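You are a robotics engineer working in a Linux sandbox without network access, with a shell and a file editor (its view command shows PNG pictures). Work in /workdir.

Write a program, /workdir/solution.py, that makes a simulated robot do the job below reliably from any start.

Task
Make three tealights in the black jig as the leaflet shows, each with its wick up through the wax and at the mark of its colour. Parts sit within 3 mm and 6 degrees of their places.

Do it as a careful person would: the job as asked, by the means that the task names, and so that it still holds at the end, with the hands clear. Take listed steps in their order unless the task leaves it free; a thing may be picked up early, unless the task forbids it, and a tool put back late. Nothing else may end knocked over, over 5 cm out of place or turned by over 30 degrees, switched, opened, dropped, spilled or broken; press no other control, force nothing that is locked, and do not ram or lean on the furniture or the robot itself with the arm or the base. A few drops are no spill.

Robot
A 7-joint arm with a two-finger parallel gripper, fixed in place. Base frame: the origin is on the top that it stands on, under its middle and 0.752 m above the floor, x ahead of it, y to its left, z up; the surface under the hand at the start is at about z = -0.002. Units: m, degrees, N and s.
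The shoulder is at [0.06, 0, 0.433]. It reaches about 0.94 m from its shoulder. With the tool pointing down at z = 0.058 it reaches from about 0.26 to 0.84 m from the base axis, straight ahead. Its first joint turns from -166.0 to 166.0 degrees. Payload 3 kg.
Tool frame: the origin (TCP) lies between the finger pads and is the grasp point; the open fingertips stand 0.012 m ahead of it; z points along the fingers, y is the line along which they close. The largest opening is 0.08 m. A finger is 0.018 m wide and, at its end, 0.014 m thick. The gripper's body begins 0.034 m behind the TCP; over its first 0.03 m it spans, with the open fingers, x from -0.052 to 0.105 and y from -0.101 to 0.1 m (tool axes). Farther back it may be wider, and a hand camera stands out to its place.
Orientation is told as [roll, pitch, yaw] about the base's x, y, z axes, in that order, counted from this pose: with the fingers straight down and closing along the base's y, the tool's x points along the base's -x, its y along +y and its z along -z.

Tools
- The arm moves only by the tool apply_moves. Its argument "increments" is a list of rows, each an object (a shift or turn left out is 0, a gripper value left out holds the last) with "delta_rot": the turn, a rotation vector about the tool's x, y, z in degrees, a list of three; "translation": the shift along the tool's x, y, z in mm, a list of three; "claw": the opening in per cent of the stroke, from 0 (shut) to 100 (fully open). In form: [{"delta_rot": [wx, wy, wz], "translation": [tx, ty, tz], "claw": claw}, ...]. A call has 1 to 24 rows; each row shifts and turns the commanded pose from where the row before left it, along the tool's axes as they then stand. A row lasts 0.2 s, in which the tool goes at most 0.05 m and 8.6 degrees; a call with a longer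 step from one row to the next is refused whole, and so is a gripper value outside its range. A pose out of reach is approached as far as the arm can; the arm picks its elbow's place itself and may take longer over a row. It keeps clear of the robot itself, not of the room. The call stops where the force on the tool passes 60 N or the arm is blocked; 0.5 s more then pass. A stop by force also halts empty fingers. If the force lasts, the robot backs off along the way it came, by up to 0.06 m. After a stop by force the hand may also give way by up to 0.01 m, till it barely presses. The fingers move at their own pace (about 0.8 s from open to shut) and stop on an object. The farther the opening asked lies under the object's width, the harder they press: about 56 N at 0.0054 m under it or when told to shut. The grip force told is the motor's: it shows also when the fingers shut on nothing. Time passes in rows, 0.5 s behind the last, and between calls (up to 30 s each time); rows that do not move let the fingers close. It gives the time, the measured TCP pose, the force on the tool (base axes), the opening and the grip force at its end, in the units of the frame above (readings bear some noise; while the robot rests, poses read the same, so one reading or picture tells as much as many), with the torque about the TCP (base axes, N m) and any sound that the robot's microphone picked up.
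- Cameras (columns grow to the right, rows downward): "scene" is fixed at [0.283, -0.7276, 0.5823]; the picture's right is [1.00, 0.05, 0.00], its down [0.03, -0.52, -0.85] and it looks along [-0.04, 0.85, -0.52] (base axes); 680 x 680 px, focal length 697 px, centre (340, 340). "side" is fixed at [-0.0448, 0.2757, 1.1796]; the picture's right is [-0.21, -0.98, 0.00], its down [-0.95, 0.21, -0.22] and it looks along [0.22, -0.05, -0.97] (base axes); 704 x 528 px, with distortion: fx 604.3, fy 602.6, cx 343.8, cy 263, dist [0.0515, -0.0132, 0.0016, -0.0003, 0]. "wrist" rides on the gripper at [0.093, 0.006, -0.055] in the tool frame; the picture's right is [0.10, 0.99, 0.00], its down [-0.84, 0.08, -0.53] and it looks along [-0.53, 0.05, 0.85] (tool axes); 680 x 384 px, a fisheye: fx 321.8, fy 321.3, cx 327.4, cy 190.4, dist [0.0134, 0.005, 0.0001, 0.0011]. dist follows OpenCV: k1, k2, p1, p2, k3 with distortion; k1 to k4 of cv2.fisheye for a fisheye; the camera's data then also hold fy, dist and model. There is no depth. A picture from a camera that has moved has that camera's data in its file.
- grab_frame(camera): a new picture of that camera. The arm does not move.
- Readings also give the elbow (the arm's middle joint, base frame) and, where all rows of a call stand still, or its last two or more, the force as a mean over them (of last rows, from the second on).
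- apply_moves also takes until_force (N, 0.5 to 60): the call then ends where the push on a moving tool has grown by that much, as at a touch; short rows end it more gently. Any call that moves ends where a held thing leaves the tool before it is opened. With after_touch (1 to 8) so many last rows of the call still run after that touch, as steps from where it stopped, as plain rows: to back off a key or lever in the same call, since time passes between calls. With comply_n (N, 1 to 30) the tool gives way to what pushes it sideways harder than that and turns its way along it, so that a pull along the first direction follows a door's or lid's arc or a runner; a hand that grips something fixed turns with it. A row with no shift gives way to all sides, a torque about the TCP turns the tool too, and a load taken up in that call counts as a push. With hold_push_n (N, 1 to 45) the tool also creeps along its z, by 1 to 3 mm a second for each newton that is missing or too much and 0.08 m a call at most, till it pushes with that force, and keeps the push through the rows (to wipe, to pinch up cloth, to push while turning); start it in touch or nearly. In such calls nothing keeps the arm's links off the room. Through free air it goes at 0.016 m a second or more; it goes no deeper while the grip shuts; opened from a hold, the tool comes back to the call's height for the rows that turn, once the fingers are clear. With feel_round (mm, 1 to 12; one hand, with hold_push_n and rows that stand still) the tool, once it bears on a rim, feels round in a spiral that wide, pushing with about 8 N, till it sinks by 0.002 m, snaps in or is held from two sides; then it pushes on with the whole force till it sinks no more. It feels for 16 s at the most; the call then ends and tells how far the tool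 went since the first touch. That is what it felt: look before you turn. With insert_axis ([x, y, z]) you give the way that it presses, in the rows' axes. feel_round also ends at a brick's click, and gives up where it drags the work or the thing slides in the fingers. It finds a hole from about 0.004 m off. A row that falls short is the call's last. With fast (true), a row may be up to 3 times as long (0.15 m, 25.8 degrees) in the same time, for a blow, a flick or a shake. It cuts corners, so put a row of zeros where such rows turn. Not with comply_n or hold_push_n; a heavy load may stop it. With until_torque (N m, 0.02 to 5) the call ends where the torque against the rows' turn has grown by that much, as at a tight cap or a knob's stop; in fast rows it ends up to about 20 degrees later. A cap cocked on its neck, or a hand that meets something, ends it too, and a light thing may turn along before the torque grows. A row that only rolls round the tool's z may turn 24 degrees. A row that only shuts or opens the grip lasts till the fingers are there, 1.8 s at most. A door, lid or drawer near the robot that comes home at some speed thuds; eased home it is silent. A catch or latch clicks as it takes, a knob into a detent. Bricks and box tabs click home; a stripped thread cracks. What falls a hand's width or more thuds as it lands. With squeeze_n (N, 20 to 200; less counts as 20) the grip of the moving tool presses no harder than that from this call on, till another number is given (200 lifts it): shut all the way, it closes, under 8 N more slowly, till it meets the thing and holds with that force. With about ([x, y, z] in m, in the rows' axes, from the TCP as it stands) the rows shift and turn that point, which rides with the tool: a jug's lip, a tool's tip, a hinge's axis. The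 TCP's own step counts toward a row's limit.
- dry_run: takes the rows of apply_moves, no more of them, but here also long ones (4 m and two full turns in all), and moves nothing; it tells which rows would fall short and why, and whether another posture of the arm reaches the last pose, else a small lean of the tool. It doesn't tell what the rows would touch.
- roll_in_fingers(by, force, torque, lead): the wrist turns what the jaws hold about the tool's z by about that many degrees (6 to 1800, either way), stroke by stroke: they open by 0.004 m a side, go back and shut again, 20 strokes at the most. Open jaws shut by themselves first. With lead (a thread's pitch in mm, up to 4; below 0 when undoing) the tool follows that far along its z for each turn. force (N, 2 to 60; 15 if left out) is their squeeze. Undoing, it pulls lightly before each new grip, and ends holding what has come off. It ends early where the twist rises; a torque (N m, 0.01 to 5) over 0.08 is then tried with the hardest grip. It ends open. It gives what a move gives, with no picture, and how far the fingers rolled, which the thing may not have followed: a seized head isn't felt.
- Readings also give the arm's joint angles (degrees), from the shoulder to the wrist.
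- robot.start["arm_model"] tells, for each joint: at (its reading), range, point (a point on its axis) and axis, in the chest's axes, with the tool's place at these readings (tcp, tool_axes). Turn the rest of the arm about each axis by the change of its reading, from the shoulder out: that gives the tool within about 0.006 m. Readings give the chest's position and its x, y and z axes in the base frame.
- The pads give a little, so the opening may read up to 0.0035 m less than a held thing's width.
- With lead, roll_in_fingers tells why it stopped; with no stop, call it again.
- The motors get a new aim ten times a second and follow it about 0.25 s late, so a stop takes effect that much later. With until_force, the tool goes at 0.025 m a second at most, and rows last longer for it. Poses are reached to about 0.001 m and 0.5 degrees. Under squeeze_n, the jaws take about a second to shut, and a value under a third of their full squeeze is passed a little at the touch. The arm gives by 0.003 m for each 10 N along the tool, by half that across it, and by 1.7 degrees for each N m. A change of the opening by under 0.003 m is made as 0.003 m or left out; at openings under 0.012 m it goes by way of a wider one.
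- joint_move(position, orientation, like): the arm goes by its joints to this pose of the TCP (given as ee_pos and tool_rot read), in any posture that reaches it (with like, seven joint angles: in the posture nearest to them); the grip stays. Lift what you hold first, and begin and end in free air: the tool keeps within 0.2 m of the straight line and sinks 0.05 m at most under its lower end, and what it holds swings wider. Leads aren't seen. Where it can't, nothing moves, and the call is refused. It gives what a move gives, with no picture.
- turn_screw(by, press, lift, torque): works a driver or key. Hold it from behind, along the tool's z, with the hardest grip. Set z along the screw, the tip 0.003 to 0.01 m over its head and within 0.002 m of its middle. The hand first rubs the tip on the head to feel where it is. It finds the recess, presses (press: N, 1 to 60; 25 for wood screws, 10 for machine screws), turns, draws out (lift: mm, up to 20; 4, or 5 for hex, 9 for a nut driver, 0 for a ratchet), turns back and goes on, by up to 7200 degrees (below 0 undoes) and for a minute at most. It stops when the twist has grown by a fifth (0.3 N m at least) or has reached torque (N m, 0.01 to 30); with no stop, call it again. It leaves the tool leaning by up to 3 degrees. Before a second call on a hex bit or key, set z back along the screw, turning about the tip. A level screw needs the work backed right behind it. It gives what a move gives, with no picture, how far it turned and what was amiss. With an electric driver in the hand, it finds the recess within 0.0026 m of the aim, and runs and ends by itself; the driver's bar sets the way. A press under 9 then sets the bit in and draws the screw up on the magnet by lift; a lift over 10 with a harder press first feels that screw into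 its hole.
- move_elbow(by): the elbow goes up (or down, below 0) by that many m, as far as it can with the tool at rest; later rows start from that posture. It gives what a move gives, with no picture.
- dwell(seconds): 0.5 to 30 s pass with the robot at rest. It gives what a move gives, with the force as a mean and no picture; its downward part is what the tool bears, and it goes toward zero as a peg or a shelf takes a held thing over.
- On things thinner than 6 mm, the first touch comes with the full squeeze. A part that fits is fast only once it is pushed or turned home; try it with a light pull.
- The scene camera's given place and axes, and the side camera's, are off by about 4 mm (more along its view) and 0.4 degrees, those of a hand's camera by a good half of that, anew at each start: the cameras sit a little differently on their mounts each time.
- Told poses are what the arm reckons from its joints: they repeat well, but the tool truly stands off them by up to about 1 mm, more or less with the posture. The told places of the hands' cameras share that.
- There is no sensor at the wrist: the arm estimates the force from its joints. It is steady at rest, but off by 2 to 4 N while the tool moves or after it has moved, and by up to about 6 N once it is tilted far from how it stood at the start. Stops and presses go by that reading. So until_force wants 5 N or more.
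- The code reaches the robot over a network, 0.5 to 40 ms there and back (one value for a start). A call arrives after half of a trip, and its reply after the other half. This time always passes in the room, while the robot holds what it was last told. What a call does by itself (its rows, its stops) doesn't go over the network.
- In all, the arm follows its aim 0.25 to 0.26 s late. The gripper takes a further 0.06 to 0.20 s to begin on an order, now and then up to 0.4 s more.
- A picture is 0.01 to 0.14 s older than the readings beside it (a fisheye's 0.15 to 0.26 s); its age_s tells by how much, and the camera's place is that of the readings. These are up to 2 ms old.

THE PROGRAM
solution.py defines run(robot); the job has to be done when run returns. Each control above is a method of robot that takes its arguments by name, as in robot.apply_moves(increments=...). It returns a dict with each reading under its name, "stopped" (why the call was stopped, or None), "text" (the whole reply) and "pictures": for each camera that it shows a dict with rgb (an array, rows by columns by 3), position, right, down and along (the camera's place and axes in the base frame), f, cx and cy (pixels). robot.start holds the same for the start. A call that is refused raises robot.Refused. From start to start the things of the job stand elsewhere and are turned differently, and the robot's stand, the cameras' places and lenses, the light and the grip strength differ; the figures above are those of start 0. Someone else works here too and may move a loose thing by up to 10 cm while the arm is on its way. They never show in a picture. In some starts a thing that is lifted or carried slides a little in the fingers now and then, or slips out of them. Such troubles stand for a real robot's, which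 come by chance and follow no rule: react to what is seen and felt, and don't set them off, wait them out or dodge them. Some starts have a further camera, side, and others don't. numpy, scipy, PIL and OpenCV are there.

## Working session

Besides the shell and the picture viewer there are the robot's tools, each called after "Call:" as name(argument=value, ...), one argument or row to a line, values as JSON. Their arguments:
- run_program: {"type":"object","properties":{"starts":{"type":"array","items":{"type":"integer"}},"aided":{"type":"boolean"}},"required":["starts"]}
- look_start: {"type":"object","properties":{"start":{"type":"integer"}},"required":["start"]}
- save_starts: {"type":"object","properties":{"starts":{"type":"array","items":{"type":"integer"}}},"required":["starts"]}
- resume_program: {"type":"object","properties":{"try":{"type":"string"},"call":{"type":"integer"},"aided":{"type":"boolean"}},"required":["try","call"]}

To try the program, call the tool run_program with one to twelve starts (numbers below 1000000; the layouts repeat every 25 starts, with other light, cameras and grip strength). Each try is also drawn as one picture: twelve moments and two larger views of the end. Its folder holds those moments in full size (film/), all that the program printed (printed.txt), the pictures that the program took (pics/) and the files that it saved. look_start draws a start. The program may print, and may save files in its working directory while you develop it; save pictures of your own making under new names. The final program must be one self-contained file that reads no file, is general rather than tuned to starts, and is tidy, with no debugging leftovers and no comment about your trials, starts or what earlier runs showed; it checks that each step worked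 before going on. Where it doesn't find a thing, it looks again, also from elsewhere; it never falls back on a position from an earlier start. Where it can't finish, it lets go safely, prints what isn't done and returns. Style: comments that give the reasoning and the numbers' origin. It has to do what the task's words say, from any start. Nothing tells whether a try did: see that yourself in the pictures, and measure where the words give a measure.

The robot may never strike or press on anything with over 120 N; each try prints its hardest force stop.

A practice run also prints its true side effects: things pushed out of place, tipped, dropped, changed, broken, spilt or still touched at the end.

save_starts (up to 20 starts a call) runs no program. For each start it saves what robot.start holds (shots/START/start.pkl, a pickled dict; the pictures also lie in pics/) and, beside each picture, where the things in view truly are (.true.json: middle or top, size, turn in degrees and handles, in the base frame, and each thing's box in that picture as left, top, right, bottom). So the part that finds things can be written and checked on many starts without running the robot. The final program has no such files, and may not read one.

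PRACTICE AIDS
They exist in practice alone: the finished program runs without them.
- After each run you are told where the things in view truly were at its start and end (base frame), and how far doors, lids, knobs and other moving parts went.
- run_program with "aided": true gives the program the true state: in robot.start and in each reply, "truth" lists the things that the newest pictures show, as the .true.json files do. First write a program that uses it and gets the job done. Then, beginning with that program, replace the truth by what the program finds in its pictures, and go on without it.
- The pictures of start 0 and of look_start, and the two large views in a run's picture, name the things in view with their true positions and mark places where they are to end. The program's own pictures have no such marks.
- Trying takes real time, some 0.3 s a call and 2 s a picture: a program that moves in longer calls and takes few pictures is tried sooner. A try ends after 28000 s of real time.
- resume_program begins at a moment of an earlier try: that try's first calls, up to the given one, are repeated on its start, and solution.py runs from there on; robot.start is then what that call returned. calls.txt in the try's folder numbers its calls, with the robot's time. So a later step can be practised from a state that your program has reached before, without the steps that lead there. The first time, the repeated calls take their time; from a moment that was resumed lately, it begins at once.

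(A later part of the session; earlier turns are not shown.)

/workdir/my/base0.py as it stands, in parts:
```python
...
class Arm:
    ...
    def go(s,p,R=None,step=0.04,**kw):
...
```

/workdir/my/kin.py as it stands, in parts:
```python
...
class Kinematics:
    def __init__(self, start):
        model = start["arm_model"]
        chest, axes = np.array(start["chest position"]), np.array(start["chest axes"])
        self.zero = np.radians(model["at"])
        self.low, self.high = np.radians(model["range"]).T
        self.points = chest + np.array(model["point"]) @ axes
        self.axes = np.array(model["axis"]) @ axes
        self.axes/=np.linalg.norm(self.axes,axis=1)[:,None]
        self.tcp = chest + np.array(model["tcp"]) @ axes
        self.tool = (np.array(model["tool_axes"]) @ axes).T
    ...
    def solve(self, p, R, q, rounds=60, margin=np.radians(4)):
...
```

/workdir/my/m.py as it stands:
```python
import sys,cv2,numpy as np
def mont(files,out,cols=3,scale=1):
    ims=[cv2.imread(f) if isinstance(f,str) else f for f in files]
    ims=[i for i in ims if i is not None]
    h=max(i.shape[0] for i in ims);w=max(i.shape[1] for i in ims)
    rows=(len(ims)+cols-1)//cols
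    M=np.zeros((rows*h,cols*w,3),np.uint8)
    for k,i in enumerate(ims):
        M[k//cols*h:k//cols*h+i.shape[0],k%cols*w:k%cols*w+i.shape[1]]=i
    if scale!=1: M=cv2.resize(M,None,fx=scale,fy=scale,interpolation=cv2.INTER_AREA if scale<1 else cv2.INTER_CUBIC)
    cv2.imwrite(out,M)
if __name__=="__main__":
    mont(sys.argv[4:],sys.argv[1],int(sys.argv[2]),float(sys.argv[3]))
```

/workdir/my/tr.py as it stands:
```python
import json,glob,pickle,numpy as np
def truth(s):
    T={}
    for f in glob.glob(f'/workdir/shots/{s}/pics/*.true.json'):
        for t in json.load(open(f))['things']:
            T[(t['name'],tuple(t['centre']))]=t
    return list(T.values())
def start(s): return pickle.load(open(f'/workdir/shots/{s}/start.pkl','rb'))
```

View /workdir/my/a.png

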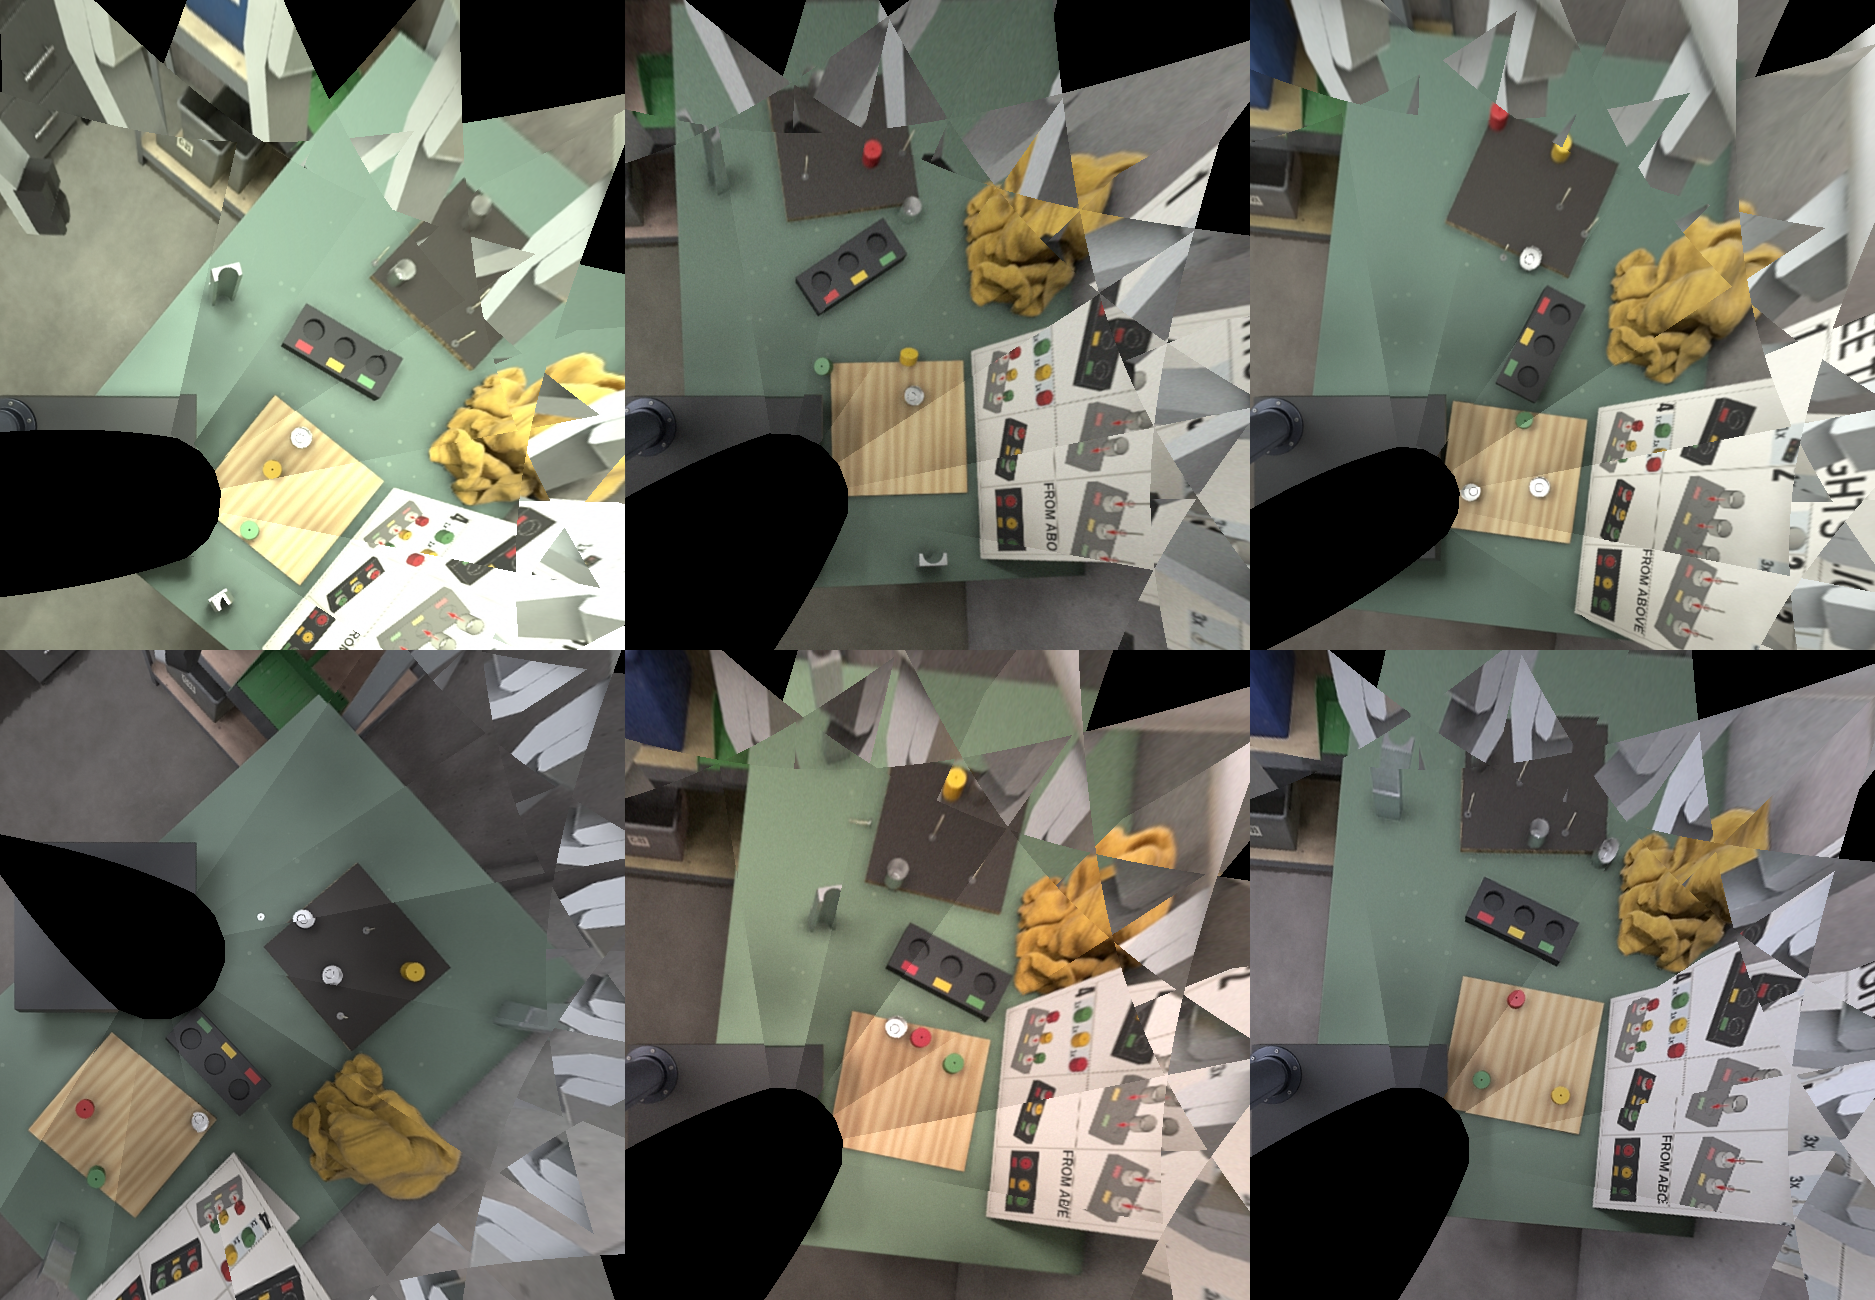

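```bash
cd /workdir; mkdir -p src; cat > src/00_head.py <<'E'
"""Make three tealights in the black jig: all cups, then all wicks, then the wax.

Everything is found with the wrist camera. A sweep round the base gives the jig,
a map of the room and the rough places of the parts. Outlines of the known shapes
are fitted to the edges in several pictures, which also calibrates the camera on
its bracket. Each part is measured again just before it is gripped, once more in
the fingers over its pocket, and a last time after it has been let go.

Lengths are in metres and angles in radians, unless a name or comment says otherwise.
"""
from dataclasses import dataclass, replace
from itertools import combinations

import cv2
import numpy as np
from scipy import ndimage
from scipy.spatial.transform import Rotation

MM = 0.001
DEG = np.pi / 180
UP = np.array([0.0, 0.0, 1.0])
TOOL_DOWN = np.diag([-1.0, 1.0, -1.0])  # the tool's axes at roll = pitch = yaw = 0
SHOULDER = np.array([0.06, 0.0, 0.0])   # foot of the first joint's axis
STROKE = 80 * MM
FINGERTIP = 12 * MM                     # ahead of the TCP

# The kit at its nominal size, measured in rectified close-ups. All of it is larger
# or smaller by one common factor, which the fit of the jig gives.
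JIG_SIZE = np.array([220, 90, 25]) * MM
PITCH = 70 * MM                         # from pocket to pocket, and mark to mark
POCKET_Y, POCKET_RADIUS, POCKET_DEPTH = 8 * MM, 21.4 * MM, 11 * MM
MARK_Y, MARK_SIZE = -32 * MM, np.array([32.6, 16.6]) * MM
RADIUS = {"cup": 19.5 * MM, "wick": 7.5 * MM, "wax": 18 * MM}   # wick: of its tab
HEIGHT = {"cup": 24 * MM, "wick": 40 * MM, "wax": 21 * MM}
CUP_WALL, CUP_RING = 0.5 * MM, 8.7 * MM  # the ring on a cup's floor centres the tab
ROD_RADIUS, TAB_HEIGHT = 1.3 * MM, 0.5 * MM
WAX_CHAMFER, WAX_HOLE, WAX_FUNNEL = 0.8 * MM, 2.1 * MM, 5 * MM  # the funnel is underneath
BOARD_HEIGHT = 10.5 * MM                # both boards; they don't scale with the kit


class Trouble(Exception):
    """A step did not work; the message says which."""


def unit(v):
    return v / (np.linalg.norm(v, axis=-1, keepdims=True) + 1e-12)


def turn(vector):
    """Rotation matrices of rotation vectors."""
    return Rotation.from_rotvec(vector).as_matrix()


def heading(angle):
    """Level unit vectors."""
    return np.stack([np.cos(angle), np.sin(angle), np.zeros_like(angle)], -1)


def frame_on(axis):
    """Axes with z along the given one and y level."""
    side = np.cross(UP, axis)
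    side = unit(side) if np.linalg.norm(side) > 1e-6 else np.array([0.0, 1.0, 0.0])
    return np.column_stack([np.cross(side, axis), side, axis])


def lattice(*axes):
    """All combinations of the given values, one per row."""
    return np.stack(np.meshgrid(*axes, indexing="ij"), -1).reshape(-1, len(axes))


def tool_axes(yaw, lean, roll=0.0):
    """Tool axes from upright. A positive lean lowers the camera's side of the hand."""
    angles = np.stack(np.broadcast_arrays(yaw, lean, roll), -1)
    return Rotation.from_euler("ZYX", angles).as_matrix() @ TOOL_DOWN


def bearing(point):
    """Direction of a point as seen from the first joint."""
    return np.arctan2(point[..., 1] - SHOULDER[1], point[..., 0] - SHOULDER[0])


E
cat > src/10_view.py <<'E'
# ---------------------------------------------------------------------------------
# Pictures
# ---------------------------------------------------------------------------------

def sample(image, pixels, how=cv2.INTER_LINEAR):
    """Values of an image at a 2-d array of (column, row) positions."""
    return cv2.remap(image, pixels.astype(np.float32), None, how,
                     borderMode=cv2.BORDER_REPLICATE)


def chroma(rgb):
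    """Red against green and yellow against blue, as log ratios, which shade leaves alone."""
    r, g, b = np.moveaxis(np.log(np.asarray(rgb, np.float32) + 8), -1, 0)
    return np.stack([r - g, (r + g) / 2 - b], -1)


class Mount:
    """The wrist camera's place on the hand: as told, and the correction found for it."""

    def __init__(self, picture, tcp, axes):
        self.offset = axes.T @ (picture["position"] - tcp)
        self.axes = axes.T @ np.column_stack([picture[k] for k in ("right", "down", "along")])
        self.correct(np.zeros(6))

    def correct(self, error):
        self.error, self.shift, self.twist = error, error[:3], turn(error[3:])


class View:
    """One fisheye picture of the wrist camera, with the hand's state when it was taken."""

    # Brightness and two colour differences. Colour counts more, as shadows have none.
    CHANNELS = np.array([[1 / 3, 1 / 3, 1 / 3], [1, -1, 0], [0.5, 0.5, -1]], np.float32)

    def __init__(self, picture, mount, gap):
        self.rgb = np.ascontiguousarray(picture["rgb"], np.uint8)
        self.mount = mount
        u, _, v = np.linalg.svd(np.column_stack([picture[k] for k in ("right", "down", "along")]))
        self.told_axes, self.told_place = u @ v, np.array(picture["position"], float)
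        self.focal = np.array([picture["f"], picture["fy"]])
        self.centre = np.array([picture["cx"], picture["cy"]])
        self.dist = picture["dist"]
        self.tool = self.told_axes @ mount.axes.T
        self.tcp = self.told_place - self.tool @ mount.offset
        self.smooth = cv2.GaussianBlur(self.rgb.astype(np.float32) @ self.CHANNELS.T, (0, 0), 0.7)

        # Usable pixels: inside the lens's circle, and not behind the fingers or the palm.
        rows, columns = np.indices(self.rgb.shape[:2])
        outer = np.hypot(columns - self.centre[0], rows - self.centre[1]) > 300
        black = outer & (self.smooth[..., 0] < 10)
        self.usable = 1 - cv2.dilate(black.astype(np.uint8), np.ones((9, 9), np.uint8))
        self.usable[[0, 1, -2, -1]] = self.usable[:, [0, 1, -2, -1]] = 0
        for side in (-1, 1):
            pad = lattice([-10, 10], [-2, 16], [-8, 13.5])
            shank = np.vstack([lattice([-11, 11], [2, 17], [-5]),
                               lattice([-12, 12], [-1, 29], [-25, -45])])
            for block in (pad, shank):
                block = (block * MM + [0, gap / 2, 0]) * [1, side, 1]
                self.hide(self.tcp + block @ self.tool.T)
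        for y in range(-100, 100, 20):
            self.hide(self.tcp + lattice([-22, 22], [y, y + 20], [-31, -60]) * MM @ self.tool.T)

    @property
    def place(self):
        return self.told_place + self.told_axes @ self.mount.shift

    @property
    def axes(self):
        return self.told_axes @ self.mount.twist

    def project(self, points):
        local = (points - self.place) @ self.axes
        off_axis = np.hypot(local[..., 0], local[..., 1]) + 1e-12
        angle = np.arctan2(off_axis, local[..., 2])
        bent = angle * np.polyval([*self.dist[::-1], 1.0], angle ** 2)
        return local[..., :2] * (bent / off_axis)[..., None] * self.focal + self.centre

    def hide(self, points):
        """Leave out the pixels that the convex hull of these points covers."""
        hull = cv2.convexHull(np.round(self.project(points)).astype(np.int32))
        cv2.fillConvexPoly(self.usable, hull, 0)

    def shows(self, points, pixels=None):
        """Which points fall on usable pixels and aren't hidden by the robot's plate."""
        pixels = self.project(points) if pixels is None else pixels
        column, row = np.moveaxis(np.round(pixels).astype(int), -1, 0)
        rows, columns = self.usable.shape
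        shown = self.usable[np.clip(row, 0, rows - 1), np.clip(column, 0, columns - 1)] > 0
        sight = self.place - points
        for height in PLATE[:, 2]:
            if self.place[2] > height:
                crossing = points + sight * ((height - points[..., 2]) / sight[..., 2])[..., None]
                inside = (crossing > PLATE[0] - 3 * MM) & (crossing < PLATE[1] + 3 * MM)
                shown &= ~(inside[..., 0] & inside[..., 1])
        return shown

    def colours(self, points):
        """The colours at those of the points that the picture shows."""
        return sample(self.rgb, self.project(points)[None])[0][self.shows(points)]

    def trace(self, outline):
        """An outline's pixels, normals, half widths and weights in this picture."""
        pixels = self.project(outline[:, :3])
        along = (self.project(outline[:, :3] + 0.01 * outline[:, 3:6]) - pixels) / 0.01
        normals = unit(along[:, ::-1] * [1, -1])
        halves = outline[:, 6] * self.focal[0] / np.linalg.norm(outline[:, :3] - self.place, axis=1)
        weights = outline[:, 7] * np.linalg.norm(along, axis=1) * self.shows(outline[:, :3], pixels)
        return pixels, normals, halves, weights

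    def edges_near(self, pixels, normals, halves, reach):
        """How far along each normal the best edge lies, and how clear it is (0 to 1).

        A point with a half width looks for a line instead: two opposite edges, which
        blur keeps at least 1.2 pixels from its middle.
        """
        steps = np.arange(-reach - 0.5, reach + 0.75, 0.5)
        spots = pixels[:, None] + steps[:, None] * normals[:, None]
        across, along = normals[:, None], normals[:, None, ::-1] * [1, -1]
        flank = np.where(halves > 0, (halves ** 3 + 1.2 ** 3) ** (1 / 3), 0)[:, None, None] * across

        def slope(at, way):
            return sum(sample(self.smooth, at + side + way / 2, cv2.INTER_CUBIC)
                       - sample(self.smooth, at + side - way / 2, cv2.INTER_CUBIC)
                       for side in (-0.7 * along, 0.7 * along)) / 2

        power = np.sum(slope(spots - flank, across) * slope(spots + flank, across), -1)
        power *= np.where(halves > 0, -1, 1)[:, None]
        power -= 3 * np.sum(slope(spots + flank, along) ** 2, -1)  # none at 30 degrees askew
        strength = np.sqrt(np.maximum(power, 0))
        before, here, after = strength[:, :-2], strength[:, 1:-1], strength[:, 2:]
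        # Grain and wood figure make slopes of up to about 1.5 levels + 2 % per pixel.
        noise = 1.5 + 0.02 * sample(self.smooth, pixels[:, None])[..., 0]
        clarity = here ** 2 / (here ** 2 + noise ** 2) * ((here >= before) & (here > after))
        merit = clarity * here ** 0.5 * np.exp(-0.5 * (steps[1:-1] / reach) ** 2)
        best = np.arange(len(pixels)), merit.argmax(1)
        bend = np.maximum(2 * here[best] - before[best] - after[best], 1e-6)
        fraction = np.clip(0.25 * (after[best] - before[best]) / bend, -0.25, 0.25)
        return steps[1:-1][best[1]] + fraction, clarity[best]


E
cat > src/20_shapes.py <<'E'
# ---------------------------------------------------------------------------------
# Shapes, and fitting their outlines to pictures
# ---------------------------------------------------------------------------------
# An outline has one row for each short piece of edge: its middle (3), its run (3),
# half its width if it is a thin line, and a weight that is 0 where it is hidden.

def pieces(points, runs, weight=1.0, half=0.0):
    outline = np.empty((len(points), 8))
    outline[:, :3], outline[:, 3:6], outline[:, 6], outline[:, 7] = points, runs, half, weight
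    return outline


def line(start, end, count, weight=1.0, half=0.0):
    run = (end - start) / count
    return pieces(start + np.arange(0.5, count)[:, None] * run, run, weight, half)


def circle(centre, axes, radius, count, weight=1.0, half=0.0):
    angles = np.arange(0.5, count) * 2 * np.pi / count
    runs = heading(angles + np.pi / 2) @ axes.T * 2 * np.pi * radius / count
    return pieces(centre + radius * heading(angles) @ axes.T, runs, weight, half)


@dataclass(eq=False)
class Part:
    """A cup, wick or wax blank. Its axis points to what should be its top."""
    kind: str
    centre: np.ndarray
    axis: np.ndarray
    scale: float
    colour: str = ""

    @property
    def radius(self):
        return RADIUS[self.kind] * self.scale

    @property
    def height(self):
        return HEIGHT[self.kind] * self.scale

    @property
    def top(self):
        return self.centre + self.axis * self.height / 2

    @property
    def foot(self):
        return self.centre - self.axis * self.height / 2

    @property
    def tilt(self):
        return np.arccos(np.clip(self.axis[2], -1, 1))

    @property
    def width(self):
        """What the fingers close on."""
        return 2 * (ROD_RADIUS * self.scale if self.kind == "wick" else self.radius)

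    def varied(self, change):
        """Shifted by the first three numbers, its axis nudged by the other three."""
        return replace(self, centre=self.centre + change[:3], axis=unit(self.axis + change[3:]))

    def hull(self, margin=0.0):
        ring = heading(np.arange(16) * np.pi / 8) @ frame_on(self.axis).T
        return np.vstack([self.foot - margin * self.axis + (self.radius + margin) * ring,
                          self.top + margin * self.axis + (self.width / 2 + margin) * ring])

    def distance(self, points):
        """From points to the part's surface."""
        height = (points - self.foot) @ self.axis
        out = np.sqrt(np.maximum(np.sum((points - self.foot) ** 2, -1) - height ** 2, 0))

        def to_cylinder(radius, length):
            return np.hypot(np.maximum(out - radius, 0), height - np.clip(height, 0, length))

        return np.minimum(to_cylinder(self.width / 2, self.height),
                          to_cylinder(self.radius, TAB_HEIGHT))

    def outline(self, eye):
        toward = eye - self.centre
        rise = toward @ self.axis
        out = np.linalg.norm(toward - rise * self.axis)
        front = unit(toward - rise * self.axis)
        axes = np.column_stack([front, np.cross(self.axis, front), self.axis])
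        if self.kind == "wick":
            rod = ROD_RADIUS * self.scale
            return np.vstack([
                circle(self.foot + TAB_HEIGHT / 2 * self.axis, axes, self.radius, 20),
                line(self.foot + 0.2 * self.height * self.axis, self.top, 14, 2.0, rod),
                line(self.top - rod * axes[:, 1], self.top + rod * axes[:, 1], 1)])

        # A cup's outside mirrors what it stands on, so little but its rim can be relied on.
        outside = 0.3 if self.kind == "cup" else 1.0
        graze = np.arccos(min(1.0, self.radius / max(out, 1e-9)))
        outline = [line(self.foot + spoke, self.top + spoke, 5, outside * (graze > 0))
                   for spoke in self.radius * heading(np.array([graze, -graze])) @ axes.T]
        for sign, end in ((1, self.top), (-1, self.foot)):
            facing = sign * rise > self.height / 2
            edge = circle(end, axes, self.radius, 36)
            spokes = (edge[:, :3] - end) / self.radius
            near = spokes @ front > np.cos(graze)
            if self.kind == "cup":
                edge[:, 7] = 1.0 if facing else outside * near
                edge[:, :3] -= spokes * CUP_WALL / 2
            else:
                # Wax shows its silhouette only, made by one or the other edge of the chamfer.
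                edge[:, 7] = near != facing
                flat = np.abs(unit(np.cross(edge[:, 3:6], eye - edge[:, :3])) @ self.axis) > 0.707
                edge[:, :3] -= WAX_CHAMFER * np.where(flat[:, None], spokes, sign * self.axis)
                hole = (WAX_HOLE if sign > 0 else WAX_FUNNEL) * self.scale
                outline.append(circle(end, axes, hole, 10, 1.5 * facing))
            outline.append(edge)
        if self.kind == "cup":
            floor = self.foot + CUP_WALL * self.axis
            for radius, half in ((self.radius - CUP_WALL, 0.0), (CUP_RING * self.scale, 0.4 * MM)):
                edge = circle(floor, axes, radius, 20, 0.3, half)
                share = self.height / max(rise + self.height / 2, 1e-6)
                at_mouth = edge[:, :3] + share * (eye - edge[:, :3]) - self.top
                edge[:, 7] *= np.linalg.norm(at_mouth, axis=1) < self.radius - 2 * MM
                outline.append(edge)
        return np.vstack(outline)


@dataclass(eq=False)
class Jig:
    """The jig, placed by the middle of its top face. Its pockets are numbered along its x."""
    centre: np.ndarray
    yaw: float
    scale: float

    @property
    def axes(self):
        return turn(self.yaw * UP)

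    def point(self, x, y):
        return self.centre + self.scale * self.axes @ [x, y, 0]

    def pocket(self, slot):
        return self.point((slot - 1) * PITCH, POCKET_Y)

    def varied(self, change):
        return Jig(self.centre + change[:3], self.yaw + change[3], self.scale + change[4])

    def distance(self, points):
        half = JIG_SIZE * self.scale / 2
        local = (points - self.centre) @ self.axes + half[2] * UP
        return np.linalg.norm(np.maximum(np.abs(local) - half, 0), axis=-1)

    def outline(self, _eye):
        outline = JIG_OUTLINE.copy()
        outline[:, :3] = self.centre + self.scale * outline[:, :3] @ self.axes.T
        outline[:, 3:6] = self.scale * outline[:, 3:6] @ self.axes.T
        return outline


def rectangle(x, y, size, weight):
    corners = [np.array([x + a * size[0] / 2, y + b * size[1] / 2, 0])
               for a, b in ((1, 1), (-1, 1), (-1, -1), (1, -1), (1, 1))]
    return np.vstack([line(a, b, int(np.sqrt(np.linalg.norm(b - a) / MM) * 1.3), weight)
                      for a, b in zip(corners, corners[1:])])


# The bright marks are the surest edges; the others are black on black in places.
JIG_OUTLINE = np.vstack(
    [rectangle(0, 0, JIG_SIZE, 0.3)]
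    + [rectangle(x, MARK_Y, MARK_SIZE, 1.0) for x in (-PITCH, 0, PITCH)]
    + [circle([x, POCKET_Y, 0], np.eye(3), POCKET_RADIUS, 24, 0.2) for x in (-PITCH, 0, PITCH)])


def fit(shape, views, spread, reaches=(5, 3, 2, 1.5), mount_spread=()):
    """Move a shape till its outline lies on the edges in all the views.

    spread is how far each of its numbers may be off (0 holds it); reaches are the
    pixels searched in each round. With mount_spread, the camera's correction is
    fitted along with it.
    """
    mount, count = views[0].mount, len(spread)
    error = mount.error
    spread = np.concatenate([spread, mount_spread])
    basis = np.diag(spread)[spread > 0]

    def realise(x):
        change = x @ basis
        if len(mount_spread):
            mount.correct(error + change[count:])
        return shape.varied(change[:count])

    def pixels_at(x):
        moved = realise(x)
        return np.vstack([view.project(moved.outline(view.place)[:, :3]) for view in views])

    x = np.zeros(len(basis))
    for reach in reaches:
        moved, found = realise(x), []
        for view in views:
            pixels, normals, halves, weights = view.trace(moved.outline(view.place))
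            offsets, clarity = view.edges_near(pixels, normals, halves, reach)
            found.append((pixels, normals, offsets, weights * clarity))
        pixels, normals, offsets, weights = (np.concatenate(f) for f in zip(*found))
        slopes = np.column_stack([np.sum((pixels_at(x + 1e-3 * e) - pixels) * normals, 1) / 1e-3
                                  for e in np.eye(len(x))])
        step = np.zeros(len(x))
        for tolerance in reach * np.array([1.0, 0.5, 0.35, 0.25, 0.25]):
            # Edges of other things fade out as outliers; 2 pixels of edge count as one reading.
            trust = weights / 2 / (1 + ((offsets - slopes @ step) / tolerance) ** 2) ** 2
            step = np.linalg.solve((slopes.T * trust) @ slopes + np.eye(len(x)),
                                   (slopes.T * trust) @ offsets - x)
        x = x + step
    return realise(x)


def support(shape, view):
    """Pixels of the shape's outline that lie on an edge, and pixels of it in the view."""
    pixels, normals, halves, weights = view.trace(shape.outline(view.place))
    offsets, clarity = view.edges_near(pixels, normals, halves, 1.5)
    return np.array([weights @ (clarity * np.exp(-0.5 * (offsets / 0.8) ** 2)), weights.sum()])


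def match(shape, views):
    """The share of a shape's outline that the views bear out."""
    found, length = sum(support(shape, view) for view in views)
    return found / (length + 5)


E
cat > src/30_find.py <<'E'
# ---------------------------------------------------------------------------------
# Finding the jig and the parts
# ---------------------------------------------------------------------------------

def level_grid(centre, reach, cell):
    """A level square of points, as an image whose rows go along x and columns along y."""
    steps = np.arange(-round(reach / cell), round(reach / cell) + 1) * cell
    return centre + lattice(steps, steps, [0.0]).reshape(len(steps), len(steps), 3)


def best_views(views, point, count, room=25 * MM):
    """The nearest views that show a point with its surroundings, from different sides."""
    around = point + room * heading(np.arange(6) * np.pi / 3)
    chosen = []
    for view in sorted(views, key=lambda v: np.linalg.norm(v.place - point)):
        sight = unit(view.place - point)
        if view.shows(around).all() and all(
                sight @ unit(other.place - point) < np.cos(8 * DEG) for other in chosen):
            chosen.append(view)
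    return chosen[:count]


def find_jig(views):
    """The jig, by three bright marks in a row on black; None if no view shows it.

    The leaflet's drawings of it fail because they don't lie level in all views at once.
    """
    cell, guesses = 1.5 * MM, []
    for view in views:
        grid = level_grid(np.array([*view.place[:2], JIG_SIZE[2]]), 0.45, cell)
        pixels = view.project(grid)
        bright = cv2.GaussianBlur(sample(view.rgb, pixels).max(2).astype(np.float32), (0, 0), 0.7)
        ground = cv2.morphologyEx(bright, cv2.MORPH_OPEN, np.ones((17, 17)))  # wider than a mark
        peak = cv2.dilate(bright, np.ones((5, 5)))
        blobs = (bright > 1.3 * ground + 5) & (2 * bright > ground + peak) & view.shows(grid, pixels)
        blobs = cv2.morphologyEx(blobs.astype(np.uint8), cv2.MORPH_OPEN, np.ones((5, 5)))
        _, _, stats, middles = cv2.connectedComponentsWithStats(blobs)
        sizes = stats[:, cv2.CC_STAT_AREA] * cell ** 2 / MARK_SIZE.prod()
        marks = [grid[0, 0] + [row * cell, column * cell, 0]
                 for column, row in middles[(sizes > 0.5) & (sizes < 1.6)]]
        for a, b in combinations(marks, 2):
            scale, middle = np.linalg.norm(b - a) / (2 * PITCH), (a + b) / 2
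            if (0.8 < scale < 1.2 and min(np.linalg.norm(m - middle) for m in marks) < 5 * MM
                    and sum(np.linalg.norm(g.point(0, MARK_Y) - middle) < 0.02 for g in guesses) < 4):
                for yaw in np.arctan2(*(b - a)[1::-1]) + np.array([0, np.pi]):
                    guesses.append(Jig(middle - scale * MARK_Y * heading(yaw + np.pi / 2), yaw, scale))
    best, best_match = None, 0.3
    for jig in guesses:
        seen = best_views(views, jig.centre, 4, 50 * MM)
        if len(seen) >= 2:
            jig = fit(jig, seen, [0.01, 0.01, 0.01, 0.1, 0.05], (7, 5, 3, 2, 1.5))
            if match(jig, seen) > best_match:
                best, best_match = jig, match(jig, seen)
    return best


def median_colour(views, points):
    colours = np.vstack([view.colours(points) for view in views])
    return np.median(colours, 0) if len(colours) else np.zeros(3)


def read_marks(jig, views):
    """The colour name of each pocket, and each colour's chroma in this light ("" is grey)."""
    def tint(x):
        spots = lattice(np.linspace(-8, 8, 5), np.linspace(-4, 4, 3)) * MM + [x, MARK_Y]
        return chroma(median_colour(views, np.array([jig.point(*spot) for spot in spots])))

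    tints = [tint(x) for x in (-PITCH, 0, PITCH)]
    redness = np.argsort(np.argsort([t[0] for t in tints]))
    names = [("green", "yellow", "red")[rank] for rank in redness]
    return names, {**dict(zip(names, tints)), "": (tint(-PITCH / 2) + tint(PITCH / 2)) / 2}


def edge_field(view, grid):
    """The edges that a view shows on a grid of points.

    Gives their clarity (0 to 1), their doubled direction as a complex number of that
    size, and where the view shows the grid at all.
    """
    pixels = view.project(grid)
    middle = grid[len(grid) // 2, len(grid) // 2]
    density = (np.linalg.norm(grid[0, 1] - grid[0, 0]) * view.focal[0]
               / np.linalg.norm(middle - view.place))  # pixels to a cell
    image = sample(cv2.GaussianBlur(view.smooth, (0, 0), 0.45 * density), pixels)
    down, right = (cv2.Scharr(image, -1, *order) / 32 for order in ((0, 1), (1, 0)))
    direction = np.sum((down + 1j * right) ** 2, -1)
    power = np.sum(down ** 2 + right ** 2, -1)
    shown = cv2.erode(view.shows(grid, pixels).astype(np.uint8), np.ones((3, 3)))
    gain = shown / (power + (2 + 0.03 * image[..., 0]) ** 2)
    return power * gain, direction * gain, shown


def likely_spots(views, centre, reach):
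    """Places where edges of all directions crowd together, as at a small thing; best first."""
    cell = 1.5 * MM
    grid = level_grid(centre, reach, cell)
    total, weights = np.zeros((2,) + grid.shape[:2], np.float32)
    for view in views:
        # Beyond 60 degrees from straight down, a view is too flat to be of use.
        span = 1.75 * (view.place[2] - centre[2])
        low, high = (np.clip((view.place[:2] + side - grid[0, 0, :2]) / cell, 0, len(grid)).astype(int)
                     for side in (-span, span))
        if min(high - low) < 20:
            continue
        window = slice(low[0], high[0]), slice(low[1], high[1])
        clarity, direction, shown = edge_field(view, grid[window])
        blur = [cv2.GaussianBlur(a, (0, 0), 8 * MM / cell)
                for a in (np.abs(direction) * clarity, direction.real * clarity, direction.imag * clarity)]
        weight = (cv2.erode(shown, np.ones((15, 15)))
                  / np.sum((grid[window] - view.place) ** 2, -1) ** 3)
        total[window] += weight * (blur[0] - np.hypot(blur[1], blur[2]))
        weights[window] += weight
    crowding = cv2.GaussianBlur(total / (weights + 1e-6), (0, 0), 3 * MM / cell)
    peaks = (crowding == cv2.dilate(crowding, np.ones((17, 17)))) & (crowding > 0.025)
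    return grid[peaks][np.argsort(-crowding[peaks])]


def resting_axes(kind):
    """Ways a part may lie: upright, propped on a board's edge, on its side, or upside down."""
    tilts = ((0, 1), (25, 12), (80, 32), (99, 32), (115, 32)) if kind == "wick" else (
        (0, 1), (30, 10), (60, 12), (90, 16), (150, 8), (180, 1))
    return [np.cos(tilt * DEG) * UP + np.sin(tilt * DEG) * way
            for tilt, count in tilts for way in heading(np.arange(count) * 2 * np.pi / count)]


def guess_parts(views, spot, floors, scale):
    """For each kind of part, the poses near a spot whose outlines meet the most edges."""
    size = 75
    steps = np.arange(-size, size + 1) * MM
    shifts = lattice(*[np.arange(-22, 23, 2) * MM] * 2, np.array(floors) - floors[0])
    patches = []
    for view in views:
        # A patch square to the line of sight, 1 mm to a cell: there a small shift of the
        # part only shifts its outline, so one outline serves for all shifts.
        axes = frame_on(unit(view.place - spot))
        grid = spot + (lattice(steps, steps) @ axes[:, :2].T).reshape(len(steps), -1, 3)
        direction = ndimage.gaussian_filter(edge_field(view, grid)[1], 1.0)
        moves = np.round(shifts @ axes[:, :2] / MM).astype(int) @ [len(steps), 1]
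        moves, which = np.unique(moves, return_inverse=True)
        patches.append((view.place, axes, direction.ravel(), moves, which))

    guesses = []
    for kind in RADIUS:
        scored = []
        for axis in resting_axes(kind):
            part = Part(kind, spot, axis, scale)
            part.centre = spot + (floors[0] - part.hull()[:, 2].min()) * UP
            score, length = np.zeros(len(shifts)), 0.0
            for eye, axes, direction, moves, which in patches:
                outline = part.outline(eye)
                outline = outline[outline[:, 7] > 0]
                local, distance = (outline[:, :3] - spot) @ axes, np.linalg.norm(eye - spot)
                cells = local[:, :2] * distance / (distance - local[:, 2:]) / MM + size
                cells = np.round(cells).astype(int) @ [len(steps), 1]
                runs = outline[:, 3:6] @ axes[:, :2] @ [1, 1j] / MM
                wanted = -outline[:, 7] * np.conj(runs) ** 2 / (np.abs(runs) + 1e-9)
                found = direction.take(moves[:, None] + cells, mode="clip")
                score += (found @ wanted.astype(np.complex64)).real[which]
                length += np.abs(wanted).sum()
            part.centre = part.centre + shifts[score.argmax()]
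            scored.append((score.max() / length, part))
        others = sorted(scored[1:], key=lambda entry: -entry[0])[:3]
        guesses += [part for score, part in scored[:1] + others if score > 0.17]
    return guesses


E
cat > my/dev.py <<'E'
import glob,json,os,sys,time,pickle,re
import numpy as np,cv2
sys.path.insert(0,'/workdir/my')
from m import mont
import tr
np.set_printoptions(linewidth=200,suppress=True,precision=3)
src=''.join(open(f).read() for f in sorted(glob.glob('/workdir/src/*.py')))
if 'PLATE =' not in src: src+='\nPLATE=np.array([[-.2,-.135,.068],[.15,.217,.102]])\n'
open('/workdir/my/sol.py','w').write(src)
import sol
from sol import *
def truth(s):
    T={}
    for k in [s%25,s%25+25]:
        for t in tr.truth(k): T.setdefault((t['name'],round(t['centre'][0]*100+.05),round(t['centre'][1]*100+.05)),t)
    return list(T.values())
def mount_of(d):
    R=Rotation.from_euler('xyz',d['tool_rot'],degrees=True).as_matrix()@TOOL_DOWN
    return Mount(d['pictures']['wrist'],np.array(d['ee_pos']),R)
def old_views(s,tag='r1'):
    m=mount_of(tr.start(s))
    return [View(l['pic'],m,.08) for l in pickle.load(open(f'/workdir/runs/005_start{s}/log.pkl','rb')) if l['tag'] in tag]
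def draw(view,shapes,centre=None,w=50,k=4,mask=True):
    im=view.rgb[...,::-1].copy()
    if mask: im[view.usable==0]=im[view.usable==0]*[1,.7,.7]
    c=np.array([0,0]);size=(680*k,384*k)
    if centre is not None: c=np.round(view.project(centre)).astype(int)-w; size=(2*w*k,2*w*k)
    im=cv2.warpAffine(im,np.array([[k,0,-c[0]*k],[0,k,-c[1]*k]],float),size,flags=cv2.INTER_CUBIC)
    for s in shapes:
        px,n,h,wt=view.trace(s.outline(view.place))
        for p in px[wt>0]: cv2.circle(im,tuple(int(a) for a in np.round((p-c)*k)),1 if k>1 else 0,(255,0,255),-1)
    return im
E
sed -i 's/middle = grid\[len(grid) \/\/ 2, len(grid) \/\/ 2\]/middle = grid[grid.shape[0] \/\/ 2, grid.shape[1] \/\/ 2]/' src/30_find.py
cat > my/t4.py <<'E'
from dev import *
for s in [0,1,2,6,10,16,21]:
    V=old_views(s);T=truth(s);t0=time.time()
    j=find_jig(V);J=[t for t in T if 'jig' in t['name']][0]
    seen=[v for v in V if v.shows(j.centre)]
    m0=match(j,seen)
    j=fit(j,seen,[.01,.01,.01,.1,.05],(5,3,2,1.5,1.5),[.002]*3+[.004]*3)
    print(s,'%.1fs'%(time.time()-t0),j.centre*1000,round(j.yaw/DEG,1),round(j.scale*220,1),'|',J['centre'][:2],J['foot_top_z'],J['yaw'],J['size'][0],round(m0,2),round(match(j,seen),2),V[0].mount.error*1000,read_marks(j,seen)[0])
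    t0=time.time();table=j.centre[2]-.025*j.scale
    S=likely_spots(V,np.array([.06,0,table+.02]),.9)
    print('  spots',len(S),'%.1fs'%(time.time()-t0),[(t['name'][:5],int(np.argmin(d:=np.linalg.norm(S[:,:2]-t['centre'][:2],axis=1))),int(d.min()*1000)) for t in T if re.search('candle|waxed|blank$',t['name'])])
E
cd my; python3 t4.py
```

```text
0 0.9s [261.551 207.665  25.211] 163.1 235.6 | [0.264, 0.207] [-0.002, 0.025] 163.0 0.235 0.66 0.73 [-1.427  0.282  0.284  0.878  8.307  1.157] ['red', 'yellow', 'green']
  spots 252 2.2s [('steel', 48, 24), ('waxed', 86, 8), ('red w', 13, 15), ('steel', 31, 21), ('waxed', 109, 13), ('yello', 59, 3), ('steel', 29, 20), ('waxed', 58, 11), ('green', 97, 19)]
1 0.8s [429.843 294.192  24.851] -30.4 217.6 | [0.43, 0.297] [0.0, 0.025] -30.0 0.218 0.7 0.78 [-0.266 -0.007 -0.015 -1.636 -1.405 -0.751] ['red', 'yellow', 'green']
  spots 210 1.7s [('steel', 53, 2), ('waxed', 53, 50), ('red w', 32, 9), ('steel', 97, 12), ('waxed', 153, 15), ('yello', 88, 6), ('steel', 100, 6), ('waxed', 67, 17), ('green', 37, 26)]
2 0.7s [198.628 462.338  22.757] 33.6 204.9 | [0.199, 0.465] [-0.003, 0.021] 34.0 0.208 0.74 0.74 [ 0.226 -0.005 -0.027  0.326 -1.737 -0.327] ['red', 'yellow', 'green']
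  spots 197 1.4s [('steel', 33, 6), ('waxed', 87, 15), ('red w', 7, 15), ('steel', 130, 15), ('waxed', 191, 20), ('yello', 21, 11), ('steel', 65, 13), ('waxed', 158, 8), ('green', 31, 19)]
6 0.8s [291.152 459.075  17.866] -26.2 208.4 | [0.291, 0.458] [-0.005, 0.019] -26.0 0.209 0.6 0.73 [-0.12  -0.037 -0.043 -0.447  2.938  0.831] ['red', 'yellow', 'green']
  spots 232 1.4s [('steel', 108, 18), ('waxed', 126, 12), ('red w', 43, 4), ('steel', 56, 1), ('waxed', 169, 18), ('yello', 61, 2), ('steel', 22, 13), ('waxed', 146, 12), ('green', 54, 1)]
10 0.9s [327.382 310.268  22.794] 242.7 212.3 | [0.332, 0.312] [-0.003, 0.022] -118.0 0.216 0.69 0.75 [ 0.033  0.07   0.013 -0.133  2.088  0.66 ] ['red', 'yellow', 'green']
  spots 214 1.6s [('steel', 23, 4), ('waxed', 77, 5), ('red w', 55, 18), ('steel', 45, 7), ('waxed', 169, 19), ('yello', 68, 19), ('steel', 48, 10), ('waxed', 104, 19), ('green', 41, 19)]
16 0.7s [ 182.876 -223.37    19.771] 133.4 214.6 | [0.183, -0.221] [-0.004, 0.021] 133.0 0.215 0.66 0.71 [ 1.075 -0.003  0.025 -0.514 -9.031 -1.698] ['red', 'yellow', 'green']
  spots 221 2.0s [('steel', 6, 3), ('waxed', 13, 1), ('red w', 27, 3), ('steel', 18, 4), ('waxed', 30, 3), ('yello', 14, 7), ('steel', 11, 2), ('waxed', 20, 2), ('green', 33, 7)]
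21 0.6s [392.541 356.722  18.854] -27.6 229.3 | [0.394, 0.358] [-0.006, 0.021] -28.0 0.23 0.56 0.7 [ 1.148  0.196 -0.018  4.778  2.21   1.929] ['red', 'yellow', 'green']
  spots 195 1.4s [('steel', 25, 4), ('waxed', 86, 26), ('red w', 33, 29), ('steel', 29, 9), ('waxed', 101, 17), ('yello', 23, 7), ('steel', 105, 6), ('waxed', 108, 17), ('green', 52, 10)]
```

```bash
cd /workdir; cat > src/40_room.py <<'E'
# ---------------------------------------------------------------------------------
# The room: what the arm has to keep clear of
# ---------------------------------------------------------------------------------

def stereo_points(left, right):
    """Points on the textured surfaces that two views with a like line of sight both show."""
    focal, rows, columns, span = 260.0, 340, 720, 192
    across = unit(right.place - left.place)
    ahead = left.axes[:, 2] + right.axes[:, 2]
    ahead = unit(ahead - (ahead @ across) * across)
    row, column = np.indices((rows, columns + span))
    rays = (ahead + across * (column[..., None] - span - columns / 2) / focal
            + np.cross(ahead, across) * (row[..., None] - rows / 2) / focal)
    images, usable = [], []
    for view in (left, right):
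        pixels = view.project(view.place + rays)
        image = sample(view.rgb, pixels).astype(np.float32)
        images.append(np.uint8(np.log(image / 20 + 1) * 97))  # the exposure drops out of slopes
        usable.append(cv2.erode(sample(view.usable, pixels, cv2.INTER_NEAREST), np.ones((7, 7))))
    shift = cv2.StereoSGBM_create(0, span, 5, P1=500, P2=2500, disp12MaxDiff=1, uniquenessRatio=15,
                                  speckleWindowSize=100, speckleRange=1).compute(*images) / 16
    other = np.stack([column - shift, row], -1)

    # Keep a match only where both pictures have the same clear pattern along the baseline.
    a, b = (cv2.Scharr(cv2.GaussianBlur(image.astype(np.float32), (0, 0), 1), -1, 1, 0) / 32
            for image in images)
    b = sample(b, other)
    ab, aa, bb = (cv2.blur(np.sum(p * q, -1), (7, 7)) for p, q in ((a, b), (a, a), (b, b)))
    good = ((shift > 10) & (2 * ab > 0.8 * (aa + bb)) & (np.sum(a * b, -1) > 20)
            & (usable[0] > 0) & (sample(usable[1], other, cv2.INTER_NEAREST) > 0))
    depth = focal * np.linalg.norm(right.place - left.place) / shift[good]
    return left.place + rays[good] * depth[:, None]


E
cat > my/t5.py <<'E'
from dev import *
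ims=[]
for s in [0,1,2,6,16,21]:
    V=sorted(old_views(s),key=lambda v:bearing(v.place));t0=time.time()
    lo=np.array([-.4,-.8 if s==16 else -.5,-.05]);cell=.01
    shape=(140,150,50)
    cnt=np.zeros(shape,int);own=np.zeros(shape,int)
    for a,b in zip(V,V[1:]):
        P=stereo_points(a,b);I=((P-lo)/cell).astype(int);I=I[((P>=lo)&(I<shape)).all(1)]
        c=np.zeros(shape,int);np.add.at(c,tuple(I.T),1)
        own+=c>=3; cnt+=ndimage.maximum_filter(c>=3,3)
    print(time.time()-t0)
    for occ in [(own>0)&(cnt>=2)]:
        H=(occ*np.arange(50)).max(2)
        im=cv2.applyColorMap(np.uint8(np.clip((H-3)*8,0,255)),cv2.COLORMAP_JET);im[H==0]=0
        H1=((own>0)*np.arange(50)).max(2); im[(H1>H+3)&(H1>9)]=(255,255,255)
        ims.append(cv2.resize(im.transpose(1,0,2)[::-1],None,fx=4,fy=4,interpolation=cv2.INTER_NEAREST))
mont(ims,'a.png',3)
E
cd my; python3 t5.py
```

```text
1.678065538406372
1.2931296825408936
1.1017630100250244
1.128950595855713
1.6503050327301025
1.1991674900054932
```

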